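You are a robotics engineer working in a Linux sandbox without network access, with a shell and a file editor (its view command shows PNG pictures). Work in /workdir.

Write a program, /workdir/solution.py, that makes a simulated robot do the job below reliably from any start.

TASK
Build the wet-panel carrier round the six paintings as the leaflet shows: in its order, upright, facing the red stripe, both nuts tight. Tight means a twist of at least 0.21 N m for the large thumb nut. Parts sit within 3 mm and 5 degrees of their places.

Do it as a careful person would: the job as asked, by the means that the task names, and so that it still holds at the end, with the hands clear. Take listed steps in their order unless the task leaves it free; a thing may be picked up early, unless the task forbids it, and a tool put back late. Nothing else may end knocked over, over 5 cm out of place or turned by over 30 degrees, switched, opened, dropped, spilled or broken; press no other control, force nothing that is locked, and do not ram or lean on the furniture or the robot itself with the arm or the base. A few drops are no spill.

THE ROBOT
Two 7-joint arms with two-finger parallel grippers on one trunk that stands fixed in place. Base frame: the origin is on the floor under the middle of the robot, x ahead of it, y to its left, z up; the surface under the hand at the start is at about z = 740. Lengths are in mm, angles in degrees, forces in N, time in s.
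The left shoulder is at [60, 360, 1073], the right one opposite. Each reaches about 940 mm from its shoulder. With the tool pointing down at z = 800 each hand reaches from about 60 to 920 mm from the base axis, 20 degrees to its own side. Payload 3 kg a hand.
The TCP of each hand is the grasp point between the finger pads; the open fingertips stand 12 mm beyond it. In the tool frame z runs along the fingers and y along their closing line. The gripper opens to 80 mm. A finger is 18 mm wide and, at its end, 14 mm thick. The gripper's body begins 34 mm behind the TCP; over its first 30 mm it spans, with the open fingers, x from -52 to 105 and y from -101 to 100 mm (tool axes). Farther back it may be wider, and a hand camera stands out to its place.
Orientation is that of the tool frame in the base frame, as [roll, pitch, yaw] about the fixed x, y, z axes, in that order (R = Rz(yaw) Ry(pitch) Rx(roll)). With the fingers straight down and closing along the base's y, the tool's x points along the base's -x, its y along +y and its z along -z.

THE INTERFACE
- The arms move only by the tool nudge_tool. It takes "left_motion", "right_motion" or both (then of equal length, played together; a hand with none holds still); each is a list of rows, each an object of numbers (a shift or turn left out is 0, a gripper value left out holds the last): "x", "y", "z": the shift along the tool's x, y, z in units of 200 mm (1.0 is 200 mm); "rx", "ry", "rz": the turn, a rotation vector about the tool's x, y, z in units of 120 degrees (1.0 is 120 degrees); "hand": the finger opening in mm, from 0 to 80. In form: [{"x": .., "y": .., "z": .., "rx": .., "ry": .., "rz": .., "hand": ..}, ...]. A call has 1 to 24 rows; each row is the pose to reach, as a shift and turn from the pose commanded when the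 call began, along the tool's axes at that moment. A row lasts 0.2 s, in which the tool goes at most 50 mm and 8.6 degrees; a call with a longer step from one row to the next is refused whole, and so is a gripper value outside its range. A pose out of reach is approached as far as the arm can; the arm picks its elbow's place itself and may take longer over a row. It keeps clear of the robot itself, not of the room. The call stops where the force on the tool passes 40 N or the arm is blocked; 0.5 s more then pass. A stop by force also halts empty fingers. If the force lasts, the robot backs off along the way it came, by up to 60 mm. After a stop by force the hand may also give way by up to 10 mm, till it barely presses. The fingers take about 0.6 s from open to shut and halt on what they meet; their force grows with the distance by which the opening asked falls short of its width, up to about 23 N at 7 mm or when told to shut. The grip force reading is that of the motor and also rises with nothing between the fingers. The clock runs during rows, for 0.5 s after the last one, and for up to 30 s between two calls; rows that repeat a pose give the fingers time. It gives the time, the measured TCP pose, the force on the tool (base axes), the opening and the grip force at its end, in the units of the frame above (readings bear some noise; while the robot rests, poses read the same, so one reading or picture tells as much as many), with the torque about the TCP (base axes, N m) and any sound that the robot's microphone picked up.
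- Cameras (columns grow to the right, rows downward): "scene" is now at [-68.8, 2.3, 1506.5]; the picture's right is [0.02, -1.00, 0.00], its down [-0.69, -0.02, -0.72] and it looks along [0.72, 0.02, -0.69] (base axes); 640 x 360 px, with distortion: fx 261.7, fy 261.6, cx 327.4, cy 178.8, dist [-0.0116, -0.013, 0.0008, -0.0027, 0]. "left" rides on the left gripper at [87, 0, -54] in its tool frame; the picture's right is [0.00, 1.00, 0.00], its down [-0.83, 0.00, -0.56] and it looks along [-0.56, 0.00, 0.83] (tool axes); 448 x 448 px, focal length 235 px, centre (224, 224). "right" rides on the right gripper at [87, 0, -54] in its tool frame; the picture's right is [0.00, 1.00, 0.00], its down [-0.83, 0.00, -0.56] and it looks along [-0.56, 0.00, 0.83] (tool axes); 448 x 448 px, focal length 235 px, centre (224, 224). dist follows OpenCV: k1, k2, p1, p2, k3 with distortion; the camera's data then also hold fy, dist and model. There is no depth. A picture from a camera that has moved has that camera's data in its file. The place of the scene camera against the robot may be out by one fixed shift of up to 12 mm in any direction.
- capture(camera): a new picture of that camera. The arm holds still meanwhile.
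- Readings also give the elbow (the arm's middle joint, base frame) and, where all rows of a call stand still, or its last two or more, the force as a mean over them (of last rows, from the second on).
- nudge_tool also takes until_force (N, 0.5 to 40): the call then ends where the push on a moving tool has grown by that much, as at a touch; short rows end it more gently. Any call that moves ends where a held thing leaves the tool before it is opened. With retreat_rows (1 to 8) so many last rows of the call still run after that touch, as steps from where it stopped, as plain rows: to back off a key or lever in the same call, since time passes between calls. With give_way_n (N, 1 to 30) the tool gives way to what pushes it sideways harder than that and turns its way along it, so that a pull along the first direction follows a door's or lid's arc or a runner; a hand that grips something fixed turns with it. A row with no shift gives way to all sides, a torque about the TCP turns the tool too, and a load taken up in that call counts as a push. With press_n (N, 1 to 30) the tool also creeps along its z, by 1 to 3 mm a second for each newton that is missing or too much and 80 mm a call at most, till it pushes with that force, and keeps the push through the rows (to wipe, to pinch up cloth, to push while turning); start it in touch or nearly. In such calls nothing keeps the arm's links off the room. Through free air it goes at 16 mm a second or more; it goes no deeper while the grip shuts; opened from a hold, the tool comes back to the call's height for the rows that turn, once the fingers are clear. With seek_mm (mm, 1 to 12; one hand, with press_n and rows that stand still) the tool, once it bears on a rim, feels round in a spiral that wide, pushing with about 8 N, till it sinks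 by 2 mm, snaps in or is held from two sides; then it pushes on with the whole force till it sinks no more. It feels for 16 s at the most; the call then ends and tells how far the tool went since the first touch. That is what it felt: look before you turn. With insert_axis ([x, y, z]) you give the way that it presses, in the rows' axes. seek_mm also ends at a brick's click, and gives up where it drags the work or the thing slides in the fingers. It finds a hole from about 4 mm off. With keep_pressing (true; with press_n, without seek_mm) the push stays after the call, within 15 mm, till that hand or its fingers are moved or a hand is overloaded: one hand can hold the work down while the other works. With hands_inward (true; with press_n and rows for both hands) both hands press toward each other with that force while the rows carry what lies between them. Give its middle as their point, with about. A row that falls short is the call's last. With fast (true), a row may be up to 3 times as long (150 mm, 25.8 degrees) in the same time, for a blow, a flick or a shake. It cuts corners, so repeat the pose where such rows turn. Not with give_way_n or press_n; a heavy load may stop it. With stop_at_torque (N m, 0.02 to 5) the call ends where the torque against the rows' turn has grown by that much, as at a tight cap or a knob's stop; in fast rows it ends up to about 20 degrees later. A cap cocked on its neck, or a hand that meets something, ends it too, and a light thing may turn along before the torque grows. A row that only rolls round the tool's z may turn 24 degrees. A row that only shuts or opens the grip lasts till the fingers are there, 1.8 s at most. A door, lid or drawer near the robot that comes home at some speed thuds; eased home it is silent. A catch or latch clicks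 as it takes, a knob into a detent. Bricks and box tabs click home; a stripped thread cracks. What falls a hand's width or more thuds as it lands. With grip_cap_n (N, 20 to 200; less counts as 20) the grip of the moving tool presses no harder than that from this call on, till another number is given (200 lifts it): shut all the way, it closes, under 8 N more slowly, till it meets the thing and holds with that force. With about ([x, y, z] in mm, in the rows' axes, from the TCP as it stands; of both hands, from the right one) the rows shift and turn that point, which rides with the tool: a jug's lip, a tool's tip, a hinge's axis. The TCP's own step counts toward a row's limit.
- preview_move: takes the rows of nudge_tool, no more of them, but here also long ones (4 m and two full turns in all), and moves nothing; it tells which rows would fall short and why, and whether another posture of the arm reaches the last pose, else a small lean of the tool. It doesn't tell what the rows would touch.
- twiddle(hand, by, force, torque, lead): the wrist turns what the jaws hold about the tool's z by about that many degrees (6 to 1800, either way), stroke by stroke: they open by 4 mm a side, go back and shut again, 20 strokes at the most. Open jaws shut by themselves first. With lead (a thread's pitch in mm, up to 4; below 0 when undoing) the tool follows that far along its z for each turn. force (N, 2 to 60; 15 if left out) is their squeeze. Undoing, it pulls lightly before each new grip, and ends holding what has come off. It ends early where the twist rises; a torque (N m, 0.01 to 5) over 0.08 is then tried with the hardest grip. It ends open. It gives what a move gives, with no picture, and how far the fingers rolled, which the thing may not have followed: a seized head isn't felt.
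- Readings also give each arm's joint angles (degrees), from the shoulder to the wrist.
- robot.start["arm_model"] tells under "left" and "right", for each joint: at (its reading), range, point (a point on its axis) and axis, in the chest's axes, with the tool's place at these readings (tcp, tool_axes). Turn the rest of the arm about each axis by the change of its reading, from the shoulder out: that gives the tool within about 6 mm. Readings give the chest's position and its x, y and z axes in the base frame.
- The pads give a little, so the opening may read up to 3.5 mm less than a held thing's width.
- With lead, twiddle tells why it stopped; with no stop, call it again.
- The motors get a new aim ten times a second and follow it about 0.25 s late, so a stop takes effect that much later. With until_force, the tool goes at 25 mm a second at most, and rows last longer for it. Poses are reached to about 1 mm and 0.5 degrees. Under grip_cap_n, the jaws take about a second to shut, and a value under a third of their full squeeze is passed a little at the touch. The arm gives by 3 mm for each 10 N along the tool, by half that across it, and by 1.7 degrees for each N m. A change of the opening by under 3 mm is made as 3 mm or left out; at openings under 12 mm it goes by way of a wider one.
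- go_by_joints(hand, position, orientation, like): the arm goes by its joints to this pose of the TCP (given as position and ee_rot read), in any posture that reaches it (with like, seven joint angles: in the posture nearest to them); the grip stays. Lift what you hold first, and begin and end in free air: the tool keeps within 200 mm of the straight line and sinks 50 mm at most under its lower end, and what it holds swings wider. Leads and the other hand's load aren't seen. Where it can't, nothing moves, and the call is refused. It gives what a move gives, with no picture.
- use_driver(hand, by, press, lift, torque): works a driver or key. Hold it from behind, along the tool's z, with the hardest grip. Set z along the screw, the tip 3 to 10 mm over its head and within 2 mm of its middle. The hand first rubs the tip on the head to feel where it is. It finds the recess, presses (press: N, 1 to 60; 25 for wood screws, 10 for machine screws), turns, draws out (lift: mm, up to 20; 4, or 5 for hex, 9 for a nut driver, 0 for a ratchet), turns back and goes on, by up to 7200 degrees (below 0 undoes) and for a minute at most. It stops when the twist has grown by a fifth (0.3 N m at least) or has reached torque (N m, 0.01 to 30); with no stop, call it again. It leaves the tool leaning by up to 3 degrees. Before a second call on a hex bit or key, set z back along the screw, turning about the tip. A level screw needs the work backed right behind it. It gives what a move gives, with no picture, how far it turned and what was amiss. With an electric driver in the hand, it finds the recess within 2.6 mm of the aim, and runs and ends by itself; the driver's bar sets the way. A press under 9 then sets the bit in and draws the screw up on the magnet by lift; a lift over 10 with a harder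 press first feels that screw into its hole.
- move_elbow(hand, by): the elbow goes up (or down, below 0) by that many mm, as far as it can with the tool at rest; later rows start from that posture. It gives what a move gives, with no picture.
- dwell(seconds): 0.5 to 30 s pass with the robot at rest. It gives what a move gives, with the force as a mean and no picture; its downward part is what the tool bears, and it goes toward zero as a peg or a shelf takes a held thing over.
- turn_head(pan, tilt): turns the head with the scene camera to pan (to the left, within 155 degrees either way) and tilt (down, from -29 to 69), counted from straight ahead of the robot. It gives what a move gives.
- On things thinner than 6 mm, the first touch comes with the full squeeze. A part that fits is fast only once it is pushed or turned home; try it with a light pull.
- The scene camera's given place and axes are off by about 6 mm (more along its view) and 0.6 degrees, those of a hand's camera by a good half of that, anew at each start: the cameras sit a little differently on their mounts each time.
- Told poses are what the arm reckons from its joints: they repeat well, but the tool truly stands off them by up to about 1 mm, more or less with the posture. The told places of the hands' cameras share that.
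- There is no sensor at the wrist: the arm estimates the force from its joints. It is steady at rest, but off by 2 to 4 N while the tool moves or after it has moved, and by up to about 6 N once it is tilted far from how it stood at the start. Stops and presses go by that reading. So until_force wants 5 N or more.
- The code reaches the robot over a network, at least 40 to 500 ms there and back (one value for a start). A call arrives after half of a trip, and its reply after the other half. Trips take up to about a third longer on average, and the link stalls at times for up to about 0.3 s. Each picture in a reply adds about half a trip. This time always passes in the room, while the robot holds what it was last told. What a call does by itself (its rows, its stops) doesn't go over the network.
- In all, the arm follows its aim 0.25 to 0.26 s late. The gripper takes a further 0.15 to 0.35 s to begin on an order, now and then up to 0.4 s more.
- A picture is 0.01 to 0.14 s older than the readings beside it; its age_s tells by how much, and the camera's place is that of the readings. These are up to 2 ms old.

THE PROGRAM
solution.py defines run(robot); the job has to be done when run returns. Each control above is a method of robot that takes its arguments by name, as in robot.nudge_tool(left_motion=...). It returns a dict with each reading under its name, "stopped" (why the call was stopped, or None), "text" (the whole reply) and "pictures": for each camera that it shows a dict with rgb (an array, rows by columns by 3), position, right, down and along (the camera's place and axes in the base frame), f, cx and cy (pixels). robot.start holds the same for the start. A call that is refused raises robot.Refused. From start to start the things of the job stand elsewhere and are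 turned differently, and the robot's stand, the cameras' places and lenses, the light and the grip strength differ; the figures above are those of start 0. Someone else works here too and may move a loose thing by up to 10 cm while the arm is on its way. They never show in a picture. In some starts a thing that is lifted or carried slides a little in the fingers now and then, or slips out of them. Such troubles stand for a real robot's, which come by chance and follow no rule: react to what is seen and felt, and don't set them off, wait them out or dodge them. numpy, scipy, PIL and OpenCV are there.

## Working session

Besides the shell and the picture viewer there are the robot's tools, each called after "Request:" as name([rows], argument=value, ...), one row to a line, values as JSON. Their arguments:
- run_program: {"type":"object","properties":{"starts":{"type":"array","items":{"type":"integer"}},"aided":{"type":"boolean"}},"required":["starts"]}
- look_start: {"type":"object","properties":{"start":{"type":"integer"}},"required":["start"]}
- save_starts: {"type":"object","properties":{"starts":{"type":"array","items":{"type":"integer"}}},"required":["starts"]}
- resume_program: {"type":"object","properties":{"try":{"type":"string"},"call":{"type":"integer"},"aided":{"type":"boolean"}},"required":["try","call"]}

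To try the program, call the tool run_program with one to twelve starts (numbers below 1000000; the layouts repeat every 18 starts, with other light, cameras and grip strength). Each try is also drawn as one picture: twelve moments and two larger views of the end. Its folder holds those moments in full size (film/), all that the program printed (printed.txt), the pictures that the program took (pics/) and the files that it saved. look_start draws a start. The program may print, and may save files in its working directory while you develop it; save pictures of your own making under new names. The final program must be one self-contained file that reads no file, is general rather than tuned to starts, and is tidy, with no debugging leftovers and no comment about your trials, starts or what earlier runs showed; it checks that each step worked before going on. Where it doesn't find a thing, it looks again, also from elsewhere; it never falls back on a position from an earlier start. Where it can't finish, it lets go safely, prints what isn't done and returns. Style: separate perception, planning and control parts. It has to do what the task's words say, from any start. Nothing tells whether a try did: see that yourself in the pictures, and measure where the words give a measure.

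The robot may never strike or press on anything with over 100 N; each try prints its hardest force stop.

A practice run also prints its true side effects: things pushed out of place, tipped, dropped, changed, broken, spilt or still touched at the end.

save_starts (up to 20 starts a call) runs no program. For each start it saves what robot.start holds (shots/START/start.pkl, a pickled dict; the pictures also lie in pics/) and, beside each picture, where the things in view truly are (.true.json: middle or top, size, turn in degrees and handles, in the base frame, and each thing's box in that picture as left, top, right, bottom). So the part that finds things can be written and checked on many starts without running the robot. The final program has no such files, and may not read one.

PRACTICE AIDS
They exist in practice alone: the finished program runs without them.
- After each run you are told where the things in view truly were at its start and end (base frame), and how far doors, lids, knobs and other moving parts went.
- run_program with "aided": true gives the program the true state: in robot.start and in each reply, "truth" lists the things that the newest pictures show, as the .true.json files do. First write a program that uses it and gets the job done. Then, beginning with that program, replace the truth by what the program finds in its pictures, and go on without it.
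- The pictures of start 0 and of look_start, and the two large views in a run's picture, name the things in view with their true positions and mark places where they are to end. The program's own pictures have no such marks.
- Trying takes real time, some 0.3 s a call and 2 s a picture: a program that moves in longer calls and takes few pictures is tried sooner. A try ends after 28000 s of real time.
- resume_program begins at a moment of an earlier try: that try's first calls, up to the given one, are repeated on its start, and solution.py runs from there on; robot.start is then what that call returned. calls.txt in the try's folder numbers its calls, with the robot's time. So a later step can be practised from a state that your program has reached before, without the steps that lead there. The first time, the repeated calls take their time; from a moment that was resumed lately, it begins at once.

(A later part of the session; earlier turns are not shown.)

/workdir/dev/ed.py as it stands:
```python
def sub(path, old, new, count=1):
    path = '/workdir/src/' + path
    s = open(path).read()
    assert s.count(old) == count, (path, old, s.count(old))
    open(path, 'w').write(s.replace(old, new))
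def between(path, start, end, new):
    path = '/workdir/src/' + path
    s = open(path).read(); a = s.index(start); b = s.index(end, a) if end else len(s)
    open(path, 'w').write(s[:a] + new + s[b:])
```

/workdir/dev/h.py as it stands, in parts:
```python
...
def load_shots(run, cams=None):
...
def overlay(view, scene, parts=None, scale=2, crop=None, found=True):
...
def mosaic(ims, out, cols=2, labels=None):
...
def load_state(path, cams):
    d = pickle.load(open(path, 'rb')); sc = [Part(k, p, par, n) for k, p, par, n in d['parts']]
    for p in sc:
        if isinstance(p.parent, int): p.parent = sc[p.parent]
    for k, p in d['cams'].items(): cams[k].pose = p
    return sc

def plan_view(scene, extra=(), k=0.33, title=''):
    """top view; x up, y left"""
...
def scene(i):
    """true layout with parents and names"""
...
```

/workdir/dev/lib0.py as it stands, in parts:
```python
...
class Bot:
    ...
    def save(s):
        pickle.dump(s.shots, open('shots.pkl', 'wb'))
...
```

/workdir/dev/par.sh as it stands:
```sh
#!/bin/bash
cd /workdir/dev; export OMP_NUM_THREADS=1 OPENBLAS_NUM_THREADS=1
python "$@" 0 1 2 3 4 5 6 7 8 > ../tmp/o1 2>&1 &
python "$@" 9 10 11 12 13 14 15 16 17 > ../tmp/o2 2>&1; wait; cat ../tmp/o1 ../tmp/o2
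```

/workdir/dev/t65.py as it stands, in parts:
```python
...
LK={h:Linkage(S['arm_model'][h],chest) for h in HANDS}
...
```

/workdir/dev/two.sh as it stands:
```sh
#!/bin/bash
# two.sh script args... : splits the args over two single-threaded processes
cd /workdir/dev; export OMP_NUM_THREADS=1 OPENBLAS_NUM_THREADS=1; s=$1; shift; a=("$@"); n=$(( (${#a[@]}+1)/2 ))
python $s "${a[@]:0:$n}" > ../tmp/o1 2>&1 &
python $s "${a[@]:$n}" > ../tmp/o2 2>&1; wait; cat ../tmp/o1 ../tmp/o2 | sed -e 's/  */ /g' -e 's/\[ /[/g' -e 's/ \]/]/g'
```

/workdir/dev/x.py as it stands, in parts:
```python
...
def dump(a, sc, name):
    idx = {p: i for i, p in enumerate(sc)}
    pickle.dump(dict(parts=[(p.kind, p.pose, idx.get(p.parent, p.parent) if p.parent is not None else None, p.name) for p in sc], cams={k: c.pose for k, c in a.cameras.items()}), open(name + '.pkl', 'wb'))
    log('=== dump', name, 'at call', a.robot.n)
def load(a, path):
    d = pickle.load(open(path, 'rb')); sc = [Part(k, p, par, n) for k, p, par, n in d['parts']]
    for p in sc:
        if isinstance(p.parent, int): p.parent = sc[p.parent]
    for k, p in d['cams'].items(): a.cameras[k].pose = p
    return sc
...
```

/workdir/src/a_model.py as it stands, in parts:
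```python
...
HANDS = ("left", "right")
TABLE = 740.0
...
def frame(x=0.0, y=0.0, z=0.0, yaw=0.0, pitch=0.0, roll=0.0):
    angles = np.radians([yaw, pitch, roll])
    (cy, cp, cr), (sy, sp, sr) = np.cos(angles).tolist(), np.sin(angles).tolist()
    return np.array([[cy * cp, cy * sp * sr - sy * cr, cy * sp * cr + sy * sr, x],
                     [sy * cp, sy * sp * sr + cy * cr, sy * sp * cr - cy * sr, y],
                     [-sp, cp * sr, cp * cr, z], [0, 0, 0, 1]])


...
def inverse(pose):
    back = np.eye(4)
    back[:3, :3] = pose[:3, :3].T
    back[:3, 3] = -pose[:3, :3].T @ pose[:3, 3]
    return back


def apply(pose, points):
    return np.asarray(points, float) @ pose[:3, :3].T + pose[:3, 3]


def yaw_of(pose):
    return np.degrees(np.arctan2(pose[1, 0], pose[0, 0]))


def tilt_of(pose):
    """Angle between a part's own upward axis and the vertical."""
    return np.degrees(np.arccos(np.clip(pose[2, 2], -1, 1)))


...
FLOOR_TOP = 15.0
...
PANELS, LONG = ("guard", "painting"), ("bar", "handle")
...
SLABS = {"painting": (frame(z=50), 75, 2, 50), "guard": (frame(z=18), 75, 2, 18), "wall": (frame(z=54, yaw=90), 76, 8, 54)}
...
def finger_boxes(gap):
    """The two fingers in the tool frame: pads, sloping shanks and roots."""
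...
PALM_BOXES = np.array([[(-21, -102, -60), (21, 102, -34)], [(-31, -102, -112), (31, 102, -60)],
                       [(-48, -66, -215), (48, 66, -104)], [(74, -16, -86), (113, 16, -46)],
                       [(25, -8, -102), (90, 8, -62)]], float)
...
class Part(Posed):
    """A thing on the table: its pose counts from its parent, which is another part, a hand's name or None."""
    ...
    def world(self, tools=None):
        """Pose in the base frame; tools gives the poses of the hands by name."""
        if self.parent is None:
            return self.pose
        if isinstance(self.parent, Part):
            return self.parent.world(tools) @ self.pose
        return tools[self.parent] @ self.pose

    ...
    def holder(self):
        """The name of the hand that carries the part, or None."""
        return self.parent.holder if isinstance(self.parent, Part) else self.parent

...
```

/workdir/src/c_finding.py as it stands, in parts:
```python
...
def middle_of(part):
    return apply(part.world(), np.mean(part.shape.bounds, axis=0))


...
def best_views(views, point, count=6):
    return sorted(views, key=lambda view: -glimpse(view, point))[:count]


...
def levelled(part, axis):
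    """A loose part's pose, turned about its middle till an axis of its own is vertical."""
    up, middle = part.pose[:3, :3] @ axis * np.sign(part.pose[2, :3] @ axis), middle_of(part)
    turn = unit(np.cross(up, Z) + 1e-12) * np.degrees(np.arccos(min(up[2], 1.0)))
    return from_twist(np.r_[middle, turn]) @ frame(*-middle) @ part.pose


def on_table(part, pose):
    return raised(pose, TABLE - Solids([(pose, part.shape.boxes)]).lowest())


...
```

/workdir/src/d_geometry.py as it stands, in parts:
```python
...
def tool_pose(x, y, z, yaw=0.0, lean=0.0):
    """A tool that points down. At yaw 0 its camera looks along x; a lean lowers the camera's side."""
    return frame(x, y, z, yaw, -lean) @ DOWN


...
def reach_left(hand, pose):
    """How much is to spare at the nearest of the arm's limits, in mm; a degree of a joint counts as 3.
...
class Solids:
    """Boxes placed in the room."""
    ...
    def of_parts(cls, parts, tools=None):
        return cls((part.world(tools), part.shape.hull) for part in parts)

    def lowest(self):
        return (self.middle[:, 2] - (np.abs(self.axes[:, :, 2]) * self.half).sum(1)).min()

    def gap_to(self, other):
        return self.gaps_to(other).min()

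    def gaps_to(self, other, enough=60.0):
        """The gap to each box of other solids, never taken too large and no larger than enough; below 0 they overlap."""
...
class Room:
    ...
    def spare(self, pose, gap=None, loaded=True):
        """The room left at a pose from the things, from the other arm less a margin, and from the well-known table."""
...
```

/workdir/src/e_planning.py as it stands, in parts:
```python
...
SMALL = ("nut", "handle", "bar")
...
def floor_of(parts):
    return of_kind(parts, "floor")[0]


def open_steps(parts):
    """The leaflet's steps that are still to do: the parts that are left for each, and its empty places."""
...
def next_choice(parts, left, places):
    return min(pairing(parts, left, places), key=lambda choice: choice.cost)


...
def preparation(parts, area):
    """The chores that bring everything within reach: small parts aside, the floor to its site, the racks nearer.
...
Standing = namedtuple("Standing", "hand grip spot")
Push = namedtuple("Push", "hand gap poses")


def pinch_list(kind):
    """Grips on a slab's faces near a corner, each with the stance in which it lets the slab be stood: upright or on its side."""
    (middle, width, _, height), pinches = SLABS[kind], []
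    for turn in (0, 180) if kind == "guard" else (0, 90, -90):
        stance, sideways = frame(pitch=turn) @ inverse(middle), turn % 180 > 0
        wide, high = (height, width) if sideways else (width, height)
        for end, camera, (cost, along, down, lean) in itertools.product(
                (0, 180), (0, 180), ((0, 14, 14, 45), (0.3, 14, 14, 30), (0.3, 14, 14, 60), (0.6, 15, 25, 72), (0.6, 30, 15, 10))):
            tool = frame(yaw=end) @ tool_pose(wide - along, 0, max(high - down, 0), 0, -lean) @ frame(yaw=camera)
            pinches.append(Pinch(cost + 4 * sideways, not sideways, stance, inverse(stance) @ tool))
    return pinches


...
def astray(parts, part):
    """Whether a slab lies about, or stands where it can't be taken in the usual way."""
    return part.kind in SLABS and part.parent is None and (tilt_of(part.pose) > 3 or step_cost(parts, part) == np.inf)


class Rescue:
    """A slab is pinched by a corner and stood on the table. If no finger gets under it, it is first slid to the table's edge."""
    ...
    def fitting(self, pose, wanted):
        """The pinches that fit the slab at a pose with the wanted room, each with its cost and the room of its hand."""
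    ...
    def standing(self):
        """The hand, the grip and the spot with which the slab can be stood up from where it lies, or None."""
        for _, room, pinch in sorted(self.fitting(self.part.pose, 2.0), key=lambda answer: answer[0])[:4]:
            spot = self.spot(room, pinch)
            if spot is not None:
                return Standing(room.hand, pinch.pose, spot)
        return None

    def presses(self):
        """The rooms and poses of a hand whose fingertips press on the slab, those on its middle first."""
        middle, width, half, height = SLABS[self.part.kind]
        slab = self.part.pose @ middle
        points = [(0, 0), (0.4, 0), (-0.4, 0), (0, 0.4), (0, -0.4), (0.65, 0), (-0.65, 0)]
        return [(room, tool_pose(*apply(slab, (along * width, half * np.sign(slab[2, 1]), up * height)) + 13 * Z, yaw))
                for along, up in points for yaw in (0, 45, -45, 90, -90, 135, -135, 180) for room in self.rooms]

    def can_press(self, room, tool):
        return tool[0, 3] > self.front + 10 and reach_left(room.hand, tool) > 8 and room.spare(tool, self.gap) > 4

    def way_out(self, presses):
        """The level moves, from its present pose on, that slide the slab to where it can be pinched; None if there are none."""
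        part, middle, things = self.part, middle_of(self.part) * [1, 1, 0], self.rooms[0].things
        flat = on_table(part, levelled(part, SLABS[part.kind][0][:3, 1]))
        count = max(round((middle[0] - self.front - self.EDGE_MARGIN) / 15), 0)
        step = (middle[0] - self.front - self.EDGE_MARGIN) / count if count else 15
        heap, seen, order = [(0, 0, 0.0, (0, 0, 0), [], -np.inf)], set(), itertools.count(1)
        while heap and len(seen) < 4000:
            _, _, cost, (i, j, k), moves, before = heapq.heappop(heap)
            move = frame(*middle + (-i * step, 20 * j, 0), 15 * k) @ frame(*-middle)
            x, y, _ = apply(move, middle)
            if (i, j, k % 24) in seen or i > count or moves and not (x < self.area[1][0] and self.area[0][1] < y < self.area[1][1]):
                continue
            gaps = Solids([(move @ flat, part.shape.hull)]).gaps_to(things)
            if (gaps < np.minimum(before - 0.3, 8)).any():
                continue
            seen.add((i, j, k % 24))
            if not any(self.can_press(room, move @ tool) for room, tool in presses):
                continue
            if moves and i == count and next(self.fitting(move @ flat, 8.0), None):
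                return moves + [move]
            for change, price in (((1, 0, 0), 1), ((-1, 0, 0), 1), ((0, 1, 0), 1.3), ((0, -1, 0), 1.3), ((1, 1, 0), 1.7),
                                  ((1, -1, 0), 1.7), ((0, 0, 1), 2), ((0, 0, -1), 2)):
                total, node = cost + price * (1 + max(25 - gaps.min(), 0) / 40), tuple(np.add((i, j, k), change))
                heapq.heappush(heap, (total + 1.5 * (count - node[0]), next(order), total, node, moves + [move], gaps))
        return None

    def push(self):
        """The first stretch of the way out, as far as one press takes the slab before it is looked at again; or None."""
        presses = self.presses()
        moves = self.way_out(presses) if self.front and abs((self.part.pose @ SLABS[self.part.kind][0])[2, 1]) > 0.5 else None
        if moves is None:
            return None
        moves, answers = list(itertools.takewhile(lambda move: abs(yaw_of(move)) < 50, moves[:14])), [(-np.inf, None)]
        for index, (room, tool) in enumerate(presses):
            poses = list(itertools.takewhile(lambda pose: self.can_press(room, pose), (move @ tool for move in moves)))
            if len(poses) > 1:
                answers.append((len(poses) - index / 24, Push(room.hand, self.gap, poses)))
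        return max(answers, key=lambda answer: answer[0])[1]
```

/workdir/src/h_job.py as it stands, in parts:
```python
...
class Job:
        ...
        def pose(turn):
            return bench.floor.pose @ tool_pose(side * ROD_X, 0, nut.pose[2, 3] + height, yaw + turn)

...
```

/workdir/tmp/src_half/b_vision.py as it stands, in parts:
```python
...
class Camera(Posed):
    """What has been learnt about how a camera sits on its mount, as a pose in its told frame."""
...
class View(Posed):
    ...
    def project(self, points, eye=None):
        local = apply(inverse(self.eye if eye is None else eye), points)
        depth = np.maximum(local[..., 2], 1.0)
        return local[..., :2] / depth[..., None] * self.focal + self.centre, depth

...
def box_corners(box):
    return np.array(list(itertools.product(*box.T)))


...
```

```bash
cd /workdir/dev; cat > t80.py <<'EOF'
from t65 import *
import time
FRONT=[499,400,449,350,449,450,400,449,448,399,498,400,448,351,350,350,299,400]
def play(sc,p,area,front,ims=None):
    out=[]; ex=[]
    for n in range(12):
        if not astray(sc,p): out.append('ok'); break
        t0=time.time(); R=Rescue(sc,p,area,front,LK); plan=R.standing() or R.push(); dt='%.0fs'%(time.time()-t0)
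        ex.append((p.pose,p.shape.hull,(0,200,200)))
        if plan is None: out.append('NONE '+dt); break
        if isinstance(plan,Standing):
            tool=p.pose@plan.grip; ex+=[(tool,PALM_BOXES,(120,120,120)),(tool,finger_boxes(17),(120,120,120))]
            p.pose=plan.spot; out.append('stand %s t%.0f %s'%(plan.hand[0],tilt_of(p.pose),dt))
        else:
            p.pose=plan.poses[-1]@inverse(plan.poses[0])@on_table(p,levelled(p,SLABS[p.kind][0][:3,1])); out.append('push %s %d %s'%(plan.hand[0],len(plan.poses),dt))
    if ims is not None: ims.append(plan_view(sc,ex+[(frame(front),[np.array([(0,-700,0),(.1,700,1)])],(0,0,0))]))
    return out
if __name__=='__main__':
  for s in sys.argv[1:]:
    run='/workdir/runs/053_start'+s; cams={n:Camera(n) for n in HANDS}
    area=pickle.load(open(run+'/area.pkl','rb')); front=FRONT[int(s)%18]
    sc=load_state(run+'/found.pkl',cams)
    for i,p in enumerate(sc):
        if p.kind in SLABS and p.parent is None:
            sc2=copy.deepcopy(sc); q=sc2[i]; t=tilt_of(q.pose); ims=[]
            globals()['step_cost']=step_cost
            print(s,p.name,'t%.0f z%.0f'%(t,middle_of(q)[2]),'floor x %.0f'%floor_of(sc).pose[0,3],play(sc2,q,area,front,ims),flush=True)
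            Image.fromarray(ims[0]).save('../tmp/r_%s_%s.png'%(s,p.kind))
EOF
timeout 570 ./two.sh t80.py 126 127 128 129 130 131 132 133 134 135 137
```

```text
Traceback (most recent call last):
 File "/workdir/dev/t80.py", line 22, in <module>
 sc=load_state(run+'/found.pkl',cams)
 File "/workdir/dev/h.py", line 94, in load_state
 for k, p in d['cams'].items(): cams[k].pose = p
 ~~~~^^^
KeyError: 'scene'
Traceback (most recent call last):
 File "/workdir/dev/t80.py", line 22, in <module>
 sc=load_state(run+'/found.pkl',cams)
 File "/workdir/dev/h.py", line 94, in load_state
 for k, p in d['cams'].items(): cams[k].pose = p
 ~~~~^^^
KeyError: 'scene'
```

```bash
cd /workdir/dev; python - <<'EOF'
s=open('t80.py').read()
s=s.replace("for n in HANDS}\n    area","for n in HANDS+('scene',)}\n    area")
s=s.replace("    for i,p in enumerate(sc):\n","""    sc0=load_state(run+'/end.pkl',cams)
    for part,goal in preparation(sc0,area):
        if part.kind!='rack': sc[sc0.index(part)].pose=goal
    for i,p in enumerate(sc):
""")
open('t80.py','w').write(s)
EOF
timeout 570 ./two.sh t80.py 126 127 128 129 130 131 132 133 134 135 137
```

```text
126 wall t99 z757 floor x 666 ['push r 14 0s', 'stand r t0 1s', 'ok']
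127 guard t0 z778 floor x 658 ['ok']
127 blue painting t0 z810 floor x 658 ['ok']
127 wall t90 z766 floor x 658 ['push r 14 0s', 'push r 14 0s', 'stand r t90 2s', 'stand r t0 1s', 'ok']
128 red painting t38 z800 floor x 663 ['NONE 0s']
128 guard t0 z778 floor x 663 ['NONE 0s']
128 wall t0 z814 floor x 663 ['ok']
129 purple painting t90 z762 floor x 631 ['NONE 0s']
129 wall t99 z757 floor x 631 ['push l 14 0s', 'stand l t0 1s', 'ok']
130 guard t0 z779 floor x 641 ['NONE 0s']
130 yellow painting t103 z753 floor x 641 ['NONE 0s']
131 blue painting t0 z810 floor x 688 ['ok']
131 guard t0 z779 floor x 688 ['ok']
132 green painting t0 z811 floor x 641 ['ok']
132 wall t90 z748 floor x 641 ['push l 10 0s', 'stand l t0 1s', 'ok']
133 green painting t0 z809 floor x 657 ['ok']
134 yellow painting t36 z804 floor x 677 ['NONE 3s']
135 guard t86 z763 floor x 662 ['NONE 0s']
135 blue painting t117 z771 floor x 662 ['push l 4 2s', 'push l 2 2s', 'push l 4 1s', 'stand l t0 1s', 'ok']
137 yellow painting t39 z801 floor x 630 ['NONE 3s']
```

```bash
cd /workdir/dev; cat > t81.py <<'EOF'
from t66 import *
ims=[];lab=[]
for a in sys.argv[1:]:
    s,kind=a.split(':'); run='/workdir/runs/053_start'+s
    V,cams=load_shots(run); sc=load_state(run+'/found.pkl',cams); V=V[-12:]
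    p=[p for p in sc if p.kind==kind and p.parent is None][0]; c=middle_of(p)
    for v in best_views(V,c,2):
        px=v.project(c[None])[0][0]; px=np.clip(447-px,75,373).astype(int)
        ims.append(overlay(v,sc,[p],2,(px[0]-75,px[1]-75,px[0]+75,px[1]+75))); lab.append(a)
mosaic(ims,'../tmp/m1.png',4,lab)
EOF
python t81.py 128:painting 128:guard 129:painting 130:guard 130:painting 135:guard 137:painting 135:painting
```

```text
(no output)
```

View /workdir/tmp/m1.png

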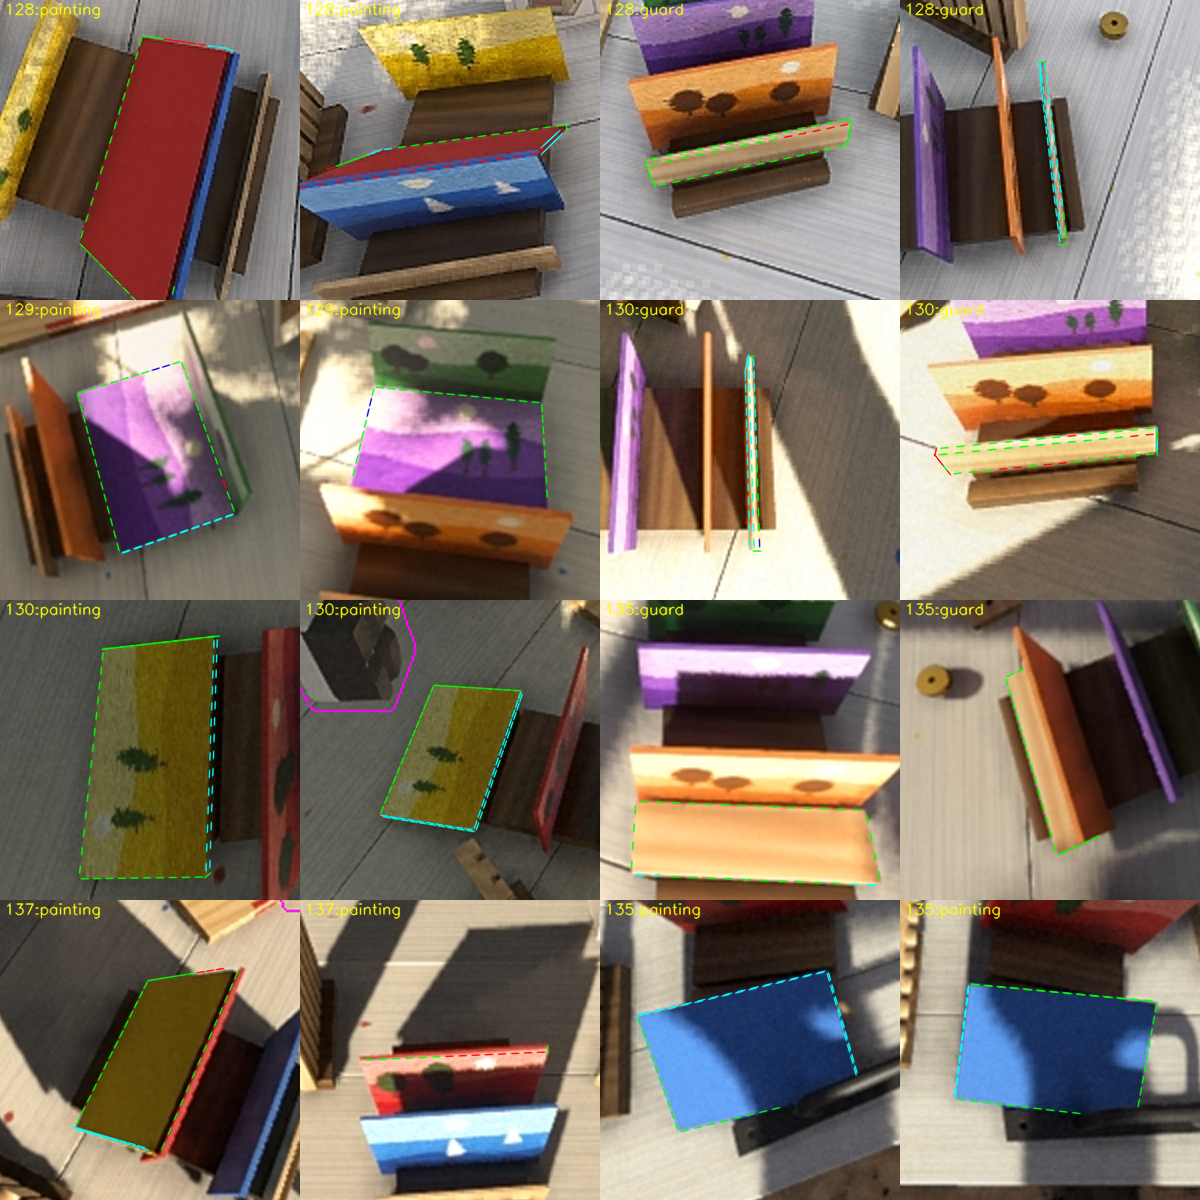

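```bash
cd /workdir/dev; python - <<'EOF'
from ed import *
sub('e_planning.py', '''        for end, camera, (cost, along, down, lean) in itertools.product(
                (0, 180), (0, 180), ((0, 14, 14, 45), (0.3, 14, 14, 30), (0.3, 14, 14, 60), (0.6, 15, 25, 72), (0.6, 30, 15, 10))):
''', '''        for end, camera, (cost, along, down, lean) in itertools.product((0, 180), (0, 180), CORNER_WAYS):
''')
sub('e_planning.py', '''Push = namedtuple("Push", "hand gap poses")
''', '''Push = namedtuple("Push", "hand gap poses")
# A cost, how far from a slab's side and from its top the fingers take it, and their lean.
CORNER_WAYS = ((0, 14, 14, 45), (0.3, 14, 14, 30), (0.3, 14, 14, 60), (0.6, 15, 25, 72), (0.6, 30, 15, 10),
               (2, 1, 4, 50), (2, 0, 7, 66))
''')
between('e_planning.py', '''        points = [(0, 0), (0.4, 0)''', '''    def can_press''', '''        places = ((0, 0), (0.4, 0), (-0.4, 0), (0, 0.5), (0, -0.5), (0.7, 0), (-0.7, 0))
        points = apply(slab, [(along * width, half * np.sign(slab[2, 1]), up * height) for along, up in places])
        return [(room, tool_pose(*point + (1 + abs(lean) / 6) * Z, yaw_of(slab) + turn, lean) @ frame(z=-12))
                for lean in (0, -20, 20) for point in points for turn in range(0, 360, 45) for room in self.rooms]

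''')
sub('e_planning.py', '''        count = max(round(''', '''        corners = apply(inverse(frame(*middle, yaw_of(flat @ SLABS[part.kind][0]))) @ flat, box_corners(np.array(part.shape.bounds)))
        prism = frame(*middle, yaw_of(flat @ SLABS[part.kind][0])), np.array([[corners.min(0), corners.max(0) + 40 * Z]])
        count = max(round(''')
sub('e_planning.py', '''Solids([(move @ flat, part.shape.hull)]).gaps_to(things)''', '''Solids([(move @ prism[0], prism[1])]).gaps_to(things)''')
sub('e_planning.py', 'len(poses) - index / 24', 'len(poses) - index / 40')
s=open('t80.py').read()
s=s.replace("        if part.kind!='rack': sc[sc0.index(part)].pose=goal\n","""        q=sc[sc0.index(part)]
        if part.kind=='rack':
            for o in sc:
                if o.kind in PANELS and o.parent is None and np.linalg.norm((o.pose-q.pose)[:2,3])<190: o.pose=goal@inverse(part.pose)@o.pose
        q.pose=goal
""")
open('t80.py','w').write(s)
EOF
timeout 570 ./two.sh t80.py 126 127 128 129 130 131 132 133 134 135 137
```

```text
126 wall t99 z757 floor x 666 ['push r 14 1s', 'stand r t0 1s', 'ok']
127 guard t0 z778 floor x 658 ['ok']
127 blue painting t0 z810 floor x 658 ['ok']
127 wall t90 z766 floor x 658 ['push r 14 1s', 'push r 14 1s', 'stand r t90 2s', 'stand r t0 2s', 'ok']
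128 red painting t38 z800 floor x 663 ['NONE 0s']
128 guard t0 z778 floor x 663 ['NONE 0s']
128 wall t0 z814 floor x 663 ['ok']
129 purple painting t90 z762 floor x 631 ['NONE 0s']
129 wall t99 z757 floor x 631 ['push l 14 1s', 'stand l t0 1s', 'ok']
130 guard t0 z779 floor x 641 ['NONE 0s']
130 yellow painting t103 z753 floor x 641 ['NONE 0s']
131 blue painting t0 z810 floor x 688 ['ok']
131 guard t0 z779 floor x 688 ['ok']
132 green painting t0 z811 floor x 641 ['ok']
132 wall t90 z748 floor x 641 ['push l 10 1s', 'stand l t0 1s', 'ok']
133 green painting t0 z809 floor x 657 ['ok']
134 yellow painting t36 z804 floor x 677 ['push l 3 1s', 'NONE 0s']
135 guard t86 z763 floor x 662 ['push l 11 3s', 'push l 6 3s', 'push l 2 5s', 'push l 2 5s', 'push l 2 5s', 'push l 2 5s', 'push l 2 5s', 'push l 2 5s', 'push l 2 5s', 'push l 2 5s', 'push l 2 5s', 'push l 2 6s']
135 blue painting t117 z771 floor x 662 ['NONE 0s']
137 yellow painting t39 z801 floor x 630 ['NONE 3s']
```

```bash
cd /workdir/dev; cat > t82.py <<'EOF'
from t80 import *
ims=[]
for a in sys.argv[1:]:
    s,kind=a.split(':'); run='/workdir/runs/053_start'+s; cams={n:Camera(n) for n in HANDS+('scene',)}
    area=pickle.load(open(run+'/area.pkl','rb')); front=FRONT[int(s)%18]
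    sc=load_state(run+'/found.pkl',cams); sc0=load_state(run+'/end.pkl',cams)
    for part,goal in preparation(sc0,area):
        q=sc[sc0.index(part)]
        if part.kind=='rack':
            for o in sc:
                if o.kind in PANELS and o.parent is None and np.linalg.norm((o.pose-q.pose)[:2,3])<190: o.pose=goal@inverse(part.pose)@o.pose
        q.pose=goal
    p=[p for p in sc if p.kind==kind and p.parent is None][0]
    R=Rescue(sc,p,area,front,LK); P=R.presses()
    print(a,np.round(middle_of(p)),'presses: reach',sum(reach_left(r.hand,t)>8 for r,t in P),'ok',sum(R.can_press(r,t) for r,t in P),'pinch room',sum(r.spare(p.pose@q.pose,17)>2 for r in R.rooms for q in R.pinches),'fitting',len(list(R.fitting(p.pose,2))))
    ims.append(plan_view(sc,[(p.pose,p.shape.hull,(0,200,200)),(frame(front),[np.array([(0,-700,0),(.1,700,1)])],(0,0,0))],0.4,a))
mosaic(ims,'../tmp/m1.png',2)
EOF
python t82.py 128:painting 128:guard 129:painting 130:guard 130:painting 135:guard 137:painting 135:painting
```

```text
128:painting [715. 379. 800.] presses: reach 165 ok 12 pinch room 0 fitting 0
128:guard [ 656. -197.  778.] presses: reach 213 ok 22 pinch room 0 fitting 0
129:painting [ 673. -219.  762.] presses: reach 173 ok 2 pinch room 0 fitting 0
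130:guard [ 609. -147.  779.] presses: reach 289 ok 46 pinch room 0 fitting 0
130:painting [885. 465. 753.] presses: reach 25 ok 4 pinch room 0 fitting 0
135:guard [ 579. -286.  763.] presses: reach 185 ok 14 pinch room 0 fitting 0
137:painting [680. 487. 801.] presses: reach 162 ok 17 pinch room 0 fitting 0
135:painting [505. 318. 771.] presses: reach 207 ok 47 pinch room 0 fitting 0
```

View /workdir/tmp/m1.png

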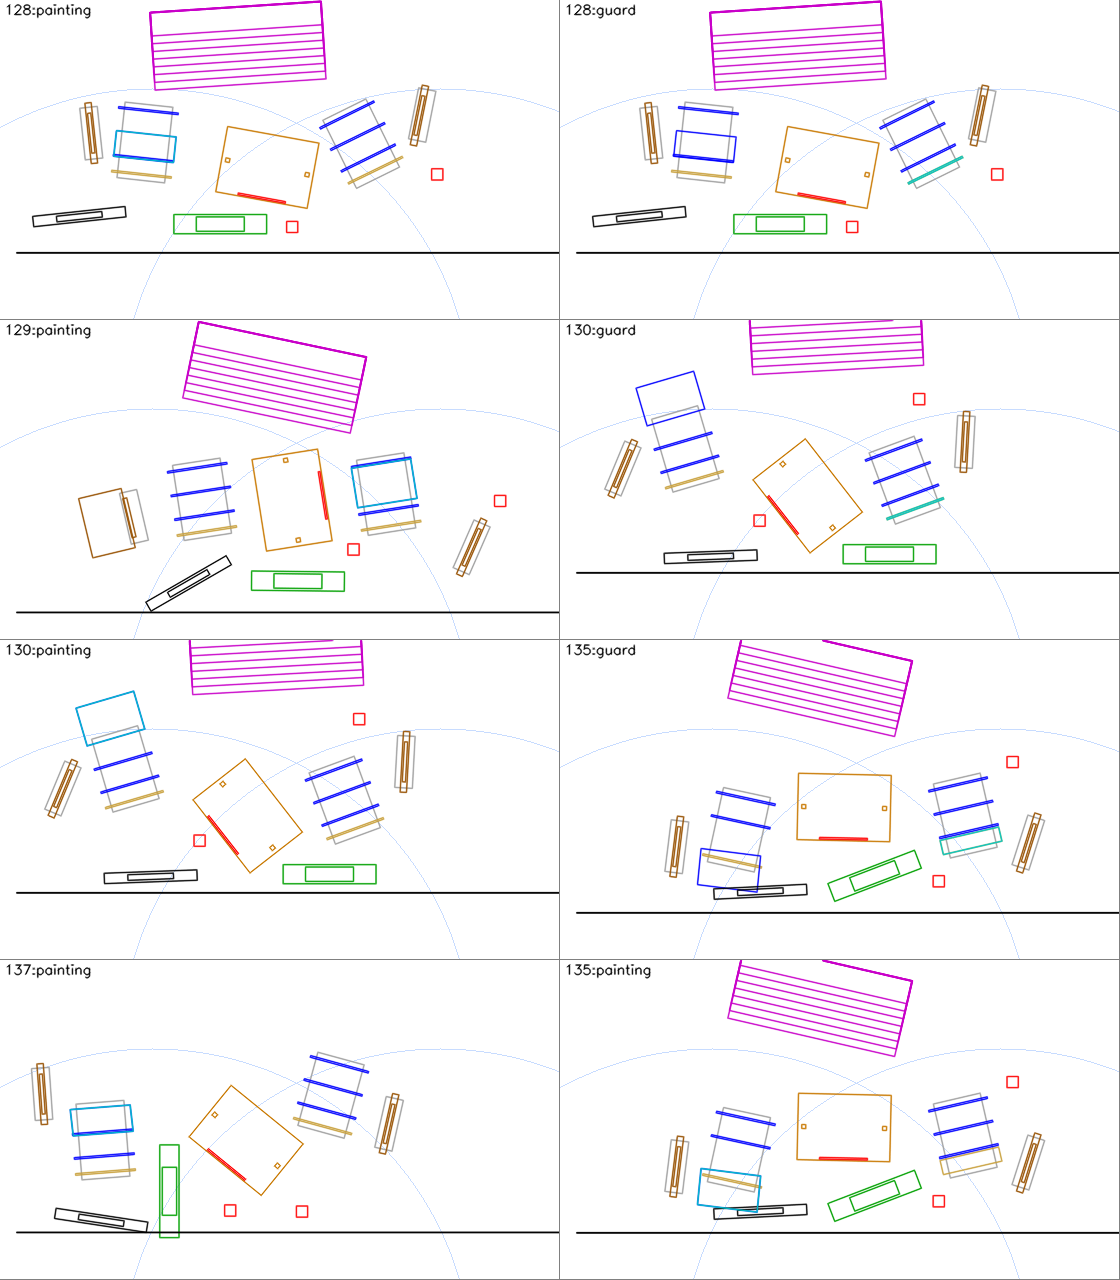

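```bash
cd /workdir/dev; cat t29.py | head -20; cat > t83.py <<'EOF'
"""states of the job before each slab step, for all layouts -> tmp/states{i}.pkl"""
from t80 import *
def pack(sc):
    idx={p:i for i,p in enumerate(sc)}; return [(p.kind,p.pose,idx.get(p.parent),p.name) for p in sc]
def unpack(d):
    sc=[Part(k,p,par,n) for k,p,par,n in d]
    for p in sc:
        if isinstance(p.parent,int): p.parent=sc[p.parent]
    return sc
if __name__=='__main__':
  for i in map(int,sys.argv[1:]):
    sc=scene(i); area=pickle.load(open(glob.glob('/workdir/runs/05[34]_start%d'%(126+i))[0]+'/area.pkl','rb'))
    for part,goal in preparation(sc,area): part.pose=goal
    S=[]
    while True:
        left,places=next(open_steps(sc))
        if left[0].kind in SMALL: break
        c=next_choice(sc,left,places); S.append((pack(sc),sc.index(c.part),c.hand)); c.part.parent,c.part.pose=floor_of(sc),c.seat
    pickle.dump((area,S),open('../tmp/states%d.pkl'%i,'wb'))
EOF
./par.sh t83.py
cat > t84.py <<'EOF'
from t83 import *
def fallen(i,mode,rng):
    area,S=pickle.load(open('../tmp/states%d.pkl'%i,'rb'))
    for _ in range(200):
        d,k,hand=S[rng.integers(len(S))]; sc=unpack(d); p=sc[k]; W=p.world(); holder=p.parent; mid,w,t,h=SLABS[p.kind]
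        oth=Solids.of_parts([q for q in sc if q is not p])
        if mode=='table':
            a=rng.random(); xy=(1-a)*W[:2,3]+a*floor_of(sc).pose[:2,3]+rng.normal(size=2)*70-[40,0]
            P=on_table(p,frame(*xy,0,rng.uniform(0,360),0,rng.choice([-90,90]))@inverse(mid))
            if Solids([(P,p.shape.hull)]).gap_to(oth)<1 or xy[0]<FRONT[i]+10: continue
        elif mode=='floor':
            if sum(q.parent is floor_of(sc) for q in sc)>1: continue
            P=floor_of(sc).pose@frame(*rng.normal(size=2)*30,FLOOR_TOP+t+.2,rng.uniform(0,360),0,rng.choice([-90,90]))@inverse(mid)
            if Solids([(P,p.shape.hull)]).gap_to(oth)<0: continue
        else:
            if p.kind=='wall': continue
            s=rng.choice([-1,1]); foot=holder.pose@frame(rng.normal()*3,p.pose[1,3]+rng.choice([-1,1])*rng.uniform(3,7),20.2,rng.normal()*1.5)
            if mode=='stand': P=foot
            else:
                for ang in range(2,120):
                    P=foot@frame(z=2*np.sin(np.radians(ang)),roll=s*ang); so=Solids([(P,p.shape.hull)])
                    if so.gap_to(Solids.of_parts([q for q in sc if q is not p and q is not holder]))<.5 or so.lowest()<TABLE+1: break
                    if ang==90 and abs(apply(inverse(holder.pose)@P,(0,0,h))[1])<95: break
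                    if ang==90: foot=P@frame(y=0); P=None; break
                if P is None:
                    e=np.sign(apply(inverse(holder.pose)@foot,(0,0,h))[1]); piv=holder.pose@frame(0,95*e,20)
                    for ang in range(1,60):
                        P=piv@frame(roll=-e*ang)@inverse(piv)@foot
                        if Solids([(P,p.shape.hull)]).lowest()<TABLE+.7: break
                if Solids([(P,p.shape.hull)]).gap_to(oth)<-2: continue
        p.parent,p.pose=None,P
        return sc,p,area
if __name__=='__main__':
  for i in map(int,sys.argv[2:]):
    for rep in range(2):
      mode=sys.argv[1]; sc,p,area=fallen(i,mode,np.random.default_rng(i*10+rep)); ims=[]; t=tilt_of(p.pose); t0=time.time()
      out=play(sc,p,area,FRONT[i],ims)
      print('OK ' if out[-1]=='ok' else 'BAD',i,rep,p.kind,'t%.0f'%t,' '.join(o.split()[0][:2] for o in out),'%.0fs'%(time.time()-t0),flush=True)
      Image.fromarray(ims[0]).save('../tmp/r_%s_%d_%d.png'%(mode,i,rep))
EOF
timeout 500 ./par.sh t84.py table | paste - - | column -t -s$'\t'
```

```text
from h import *
import time
for i in map(int,sys.argv[1:]):
    sc=scene(i); area=pickle.load(open(f'../tmp/area{i}.pkl','rb')); t=time.time(); DEBUG.clear()
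    ch=preparation(sc,area); fl=floor_of(sc); t1=time.time()-t
    msg=[]; extra=[]
    if ch is not None:
        for c in ch: c.part.pose=c.goal
        while True:
            left,places=next(open_steps(sc),([],[]))
            if not left: break
            c=next_choice(sc,left,places)
            if c.hand is None: msg.append('FAIL '+c.part.name); break
            if c.part.kind=='guard':
                t=time.time(); sp=perch(sc,area,c)
                msg.append('%s g%.1f '%(c.hand[0],c.grip.cost)+('None' if sp is None else '%d/%d'%(np.linalg.norm((sp-c.part.world())[:2,3]),wrap(yaw_of(sp)-yaw_of(c.part.world())))+' t%.1f'%(time.time()-t)))
                if sp is not None: extra.append((sp,c.part.shape.hull,(255,0,255)))
            c.part.parent,c.part.pose=fl,c.seat
            if len(extra)==2 and c.part.kind=='guard': Image.fromarray(plan_view(sc,extra,title=str(i))).save(f'../tmp/p{i}.png')
    print(i,'t%.0f'%t1,None if ch is None else [c.part.name for c in ch],msg,flush=True)
Still running in the background as job /tmp/bash_jobs.1000/36b611fc53bf (pid 12140).bash: column: command not found
```

```bash
cd /workdir/dev; sleep 60; cat ../tmp/o1 ../tmp/o2 | paste - - ; pgrep -f t84
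```

```text
BAD 0 0 guard t90 NO 10s	OK  0 1 guard t90 st ok 2s
OK  1 0 guard t90 pu st ok 3s	OK  1 1 guard t90 pu st ok 4s
OK  2 0 painting t90 pu st ok 2s	OK  2 1 painting t90 pu st ok 2s
OK  3 0 wall t90 pu st ok 3s	BAD 3 1 guard t90 pu pu pu pu pu pu pu pu pu pu pu pu 69s
OK  4 0 wall t90 pu st st ok 3s	BAD 4 1 painting t90 NO 2s
BAD 5 0 guard t90 NO 1s	BAD 5 1 guard t90 NO 0s
BAD 6 0 guard t90 pu pu pu pu pu pu pu pu pu pu pu pu 42s	BAD 6 1 wall t90 NO 1s
BAD 7 0 guard t90 pu pu pu pu pu pu pu pu pu pu pu pu 65s	Traceback (most recent call last):
  File "/workdir/dev/t84.py", line 36, in <module>	    mode=sys.argv[1]; sc,p,area=fallen(i,mode,np.random.default_rng(i*10+rep)); ims=[]; t=tilt_of(p.pose); t0=time.time()
                      ^^^^^^^^^	TypeError: cannot unpack non-iterable NoneType object
OK  9 0 guard t90 pu pu pu st ok 4s	BAD 9 1 guard t90 pu pu pu pu pu pu pu pu pu pu pu pu 40s
BAD 10 0 guard t90 NO 19s	BAD 10 1 painting t90 NO 8s
OK  11 0 wall t90 pu st ok 1s	BAD 11 1 guard t90 NO 10s
BAD 12 0 guard t90 pu pu pu pu pu pu pu pu pu pu pu pu 77s	BAD 12 1 painting t90 NO 0s
OK  13 0 guard t90 pu pu st ok 13s	OK  13 1 guard t90 pu pu st ok 7s
OK  14 0 guard t90 pu pu st ok 10s	OK  14 1 wall t90 pu st ok 2s
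BAD 15 0 guard t90 pu pu pu pu pu pu pu pu pu pu pu pu 91s	BAD 15 1 guard t90 pu pu pu pu pu pu pu pu pu pu pu pu 114s
BAD 16 0 painting t90 NO 2s	BAD 16 1 painting t90 NO 1s
BAD 17 0 painting t90 NO 0s	BAD 17 1 guard t90 NO 3s
```

```bash
cd /workdir/dev; cat > mo.py <<'EOF'
import sys; from h import *
mode=sys.argv[1]; mosaic([np.array(Image.open('../tmp/r_%s_%s.png'%(mode,a))) for a in sys.argv[2:]],'../tmp/m1.png',3,None)
EOF
python mo.py table 0_0 3_1 4_1 5_0 5_1 6_0 6_1 7_0 10_0 10_1 12_1 15_0 16_0 16_1 17_0
```

```text
(no output)
```

View /workdir/tmp/m1.png

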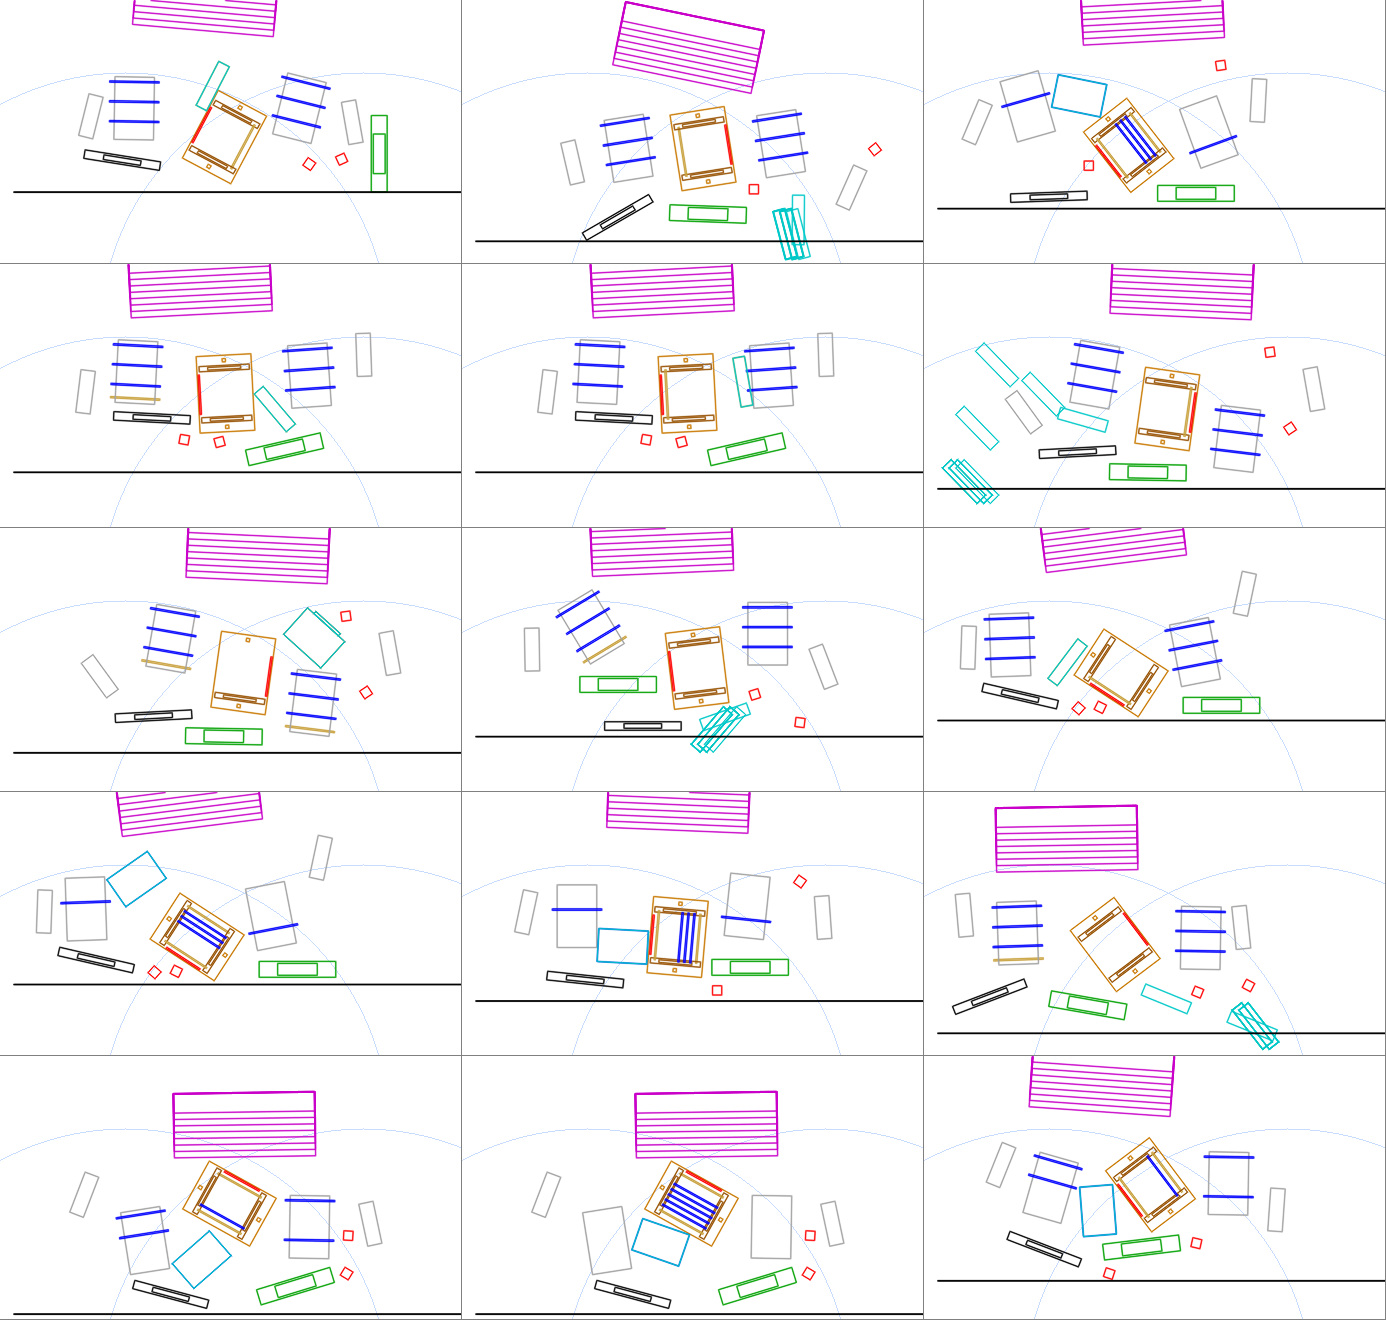

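```bash
cd /workdir; grep -H "trouble" runs/04[3-9]*/log.txt runs/05[0-24]*/log.txt | grep -i "slipped\|show in the fingers\|slid toward\|turned too far" | sed -e 's/runs\///' -e 's/\/log.txt:N !!!! trouble//' | cut -c1-150; ls -d runs/04[3-9]* runs/05[0-24]* | cut -d_ -f1 | uniq -c
```

```text
046_start111 the handle doesn't show in the fingers ['prepare', 'put_aside', 'take', 'refit', 'fit_held']
046_start113 the handle has slid toward the fingertips ['assemble', 'take']
046_start114 the handle doesn't show in the fingers ['assemble', 'seat_on_rods', 'lower_onto', 'refit', 'fit_held']
046_start115 the handle doesn't show in the fingers ['prepare', 'put_aside', 'take', 'refit', 'fit_held']
046_start117 the handle doesn't show in the fingers ['assemble', 'take', 'refit', 'fit_held']
046_start121 the handle has slid toward the fingertips ['prepare', 'put_aside', 'take']
046_start122 the handle doesn't show in the fingers ['assemble', 'take', 'refit', 'fit_held']
046_start124 the handle doesn't show in the fingers ['assemble', 'take', 'refit', 'fit_held']
046_start125 the handle doesn't show in the fingers ['assemble', 'take', 'refit', 'fit_held']
048_start110 the handle has turned too far in the fingers ['assemble', 'seat_on_rods', 'lower_onto']
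048_start111 the handle has slid toward the fingertips ['prepare', 'put_aside', 'take']
048_start111 the handle has slid toward the fingertips ['assemble', 'take']
      1 runs/043
      1 runs/044
     12 runs/045
     12 runs/046
      1 runs/047
     12 runs/048
      1 runs/049
      1 runs/050
      1 runs/051
      1 runs/052
     12 runs/054
```

```bash
cd /workdir; grep -H "trouble" runs/04[3-9]*/log.txt runs/05[0-24]*/log.txt | grep -v "handle\|get tight" | sed -e 's/runs\///' -e 's/\/log.txt:N !!!! trouble//' -e "s/[][',]//g" | cut -c1-130 | awk '{k=$0; c[k]++; if(c[k]==1) o[n++]=k} END{for(i=0;i<n;i++) print o[i], "x"c[o[i]]}'
```

```text
045_start110 the green painting doesnt come free assemble take x1
045_start110 cant make out the floor survey x2
045_start111 the fingers missed the nut assemble take close_on x1
045_start111 cant make out the floor survey x2
045_start113 the orange painting doesnt come free assemble take x1
045_start114 the left hand was stopped on its way assemble seat_on_rods reach travel move x1
045_start114 cant make out the floor survey x2
045_start115 the right hand was stopped on its way assemble seat_panel reach travel move x1
045_start115 cant make out the rack bar survey x2
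045_start116 the blue painting doesnt come free assemble take x1
045_start116 the right hand was stopped on its way assemble seat_panel reach travel move x1
045_start116 cant make out the rack survey x2
046_start110 the right hand was stopped on its way assemble seat_panel reach travel move x1
046_start110 the guard isnt where it was assemble take_guard take close_on sight x2
046_start110 the fingers missed the guard assemble take_guard take close_on x3
046_start111 no way is found to bring all parts within reach prepare x3
046_start114 the right hand was stopped on its way assemble take_guard reach travel move x1
046_start114 no way is found to bring all parts within reach prepare x4
046_start116 no way is found to bring all parts within reach prepare x4
046_start117 the guard sticks in its grooves assemble seat_panel slide_in x3
046_start117 the right hand was stopped on its way assemble take_guard take close_on reach travel move x1
046_start117 the right hand fell short assemble take_guard take close_on reach travel move x1
046_start121 no way is found to bring all parts within reach prepare x4
046_start125 no way is found to bring all parts within reach prepare x4
048_start110 the bar has been moved prepare drag_floor close_on check_loose x1
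048_start110 the right hand was stopped on its way assemble seat_panel reach travel move x1
048_start111 the left hand was stopped on its way prepare put_aside set_down reach travel move x1
048_start111 the right hand was stopped on its way assemble seat_on_rods reach travel move x1
048_start111 the bar isnt where it was assemble take close_on sight x1
048_start111 the right hand was stopped on its way assemble start_nut reach travel swing x1
048_start111 the nut isnt where it was assemble take close_on sight x1
048_start114 the left hand was stopped on its way assemble seat_on_rods reach travel move x2
048_start114 the bar isnt where it was assemble take close_on sight x1
048_start115 the nut isnt where it was assemble take close_on sight x1
048_start116 the right hand was stopped on its way assemble seat_panel reach travel move x2
048_start117 the bar isnt down on its seat assemble seat_on_rods confirm x1
048_start117 the right hand fell short assemble start_nut settle move x1
048_start117 the nut isnt where it was assemble take close_on sight x2
048_start117 the fingers missed the nut assemble take close_on x2
048_start117 cant make out the nut survey x1
048_start121 the right hand was stopped on its way assemble seat_panel reach travel move x1
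048_start121 the fingers missed the green painting assemble take close_on x5
048_start122 the fingers missed the nut assemble take close_on x1
048_start124 the fingers missed the nut assemble take close_on x1
048_start125 the nut isnt where it was assemble take close_on sight x1
054_start138 the fingers met something at the bar prepare put_aside take close_on x1
054_start139 the bar isnt where it was assemble take close_on sight x1
054_start142 the left hand was stopped on its way assemble seat_panel reach travel move x1
054_start144 the bar isnt where it was assemble take close_on sight x1
054_start146 the nut isnt where it was assemble take close_on sight x1
054_start149 the left hand was stopped on its way assemble seat_wall reach travel swing x1
054_start149 the wall isnt where it was assemble take close_on sight x1
054_start149 cant make out the stand survey x2
```

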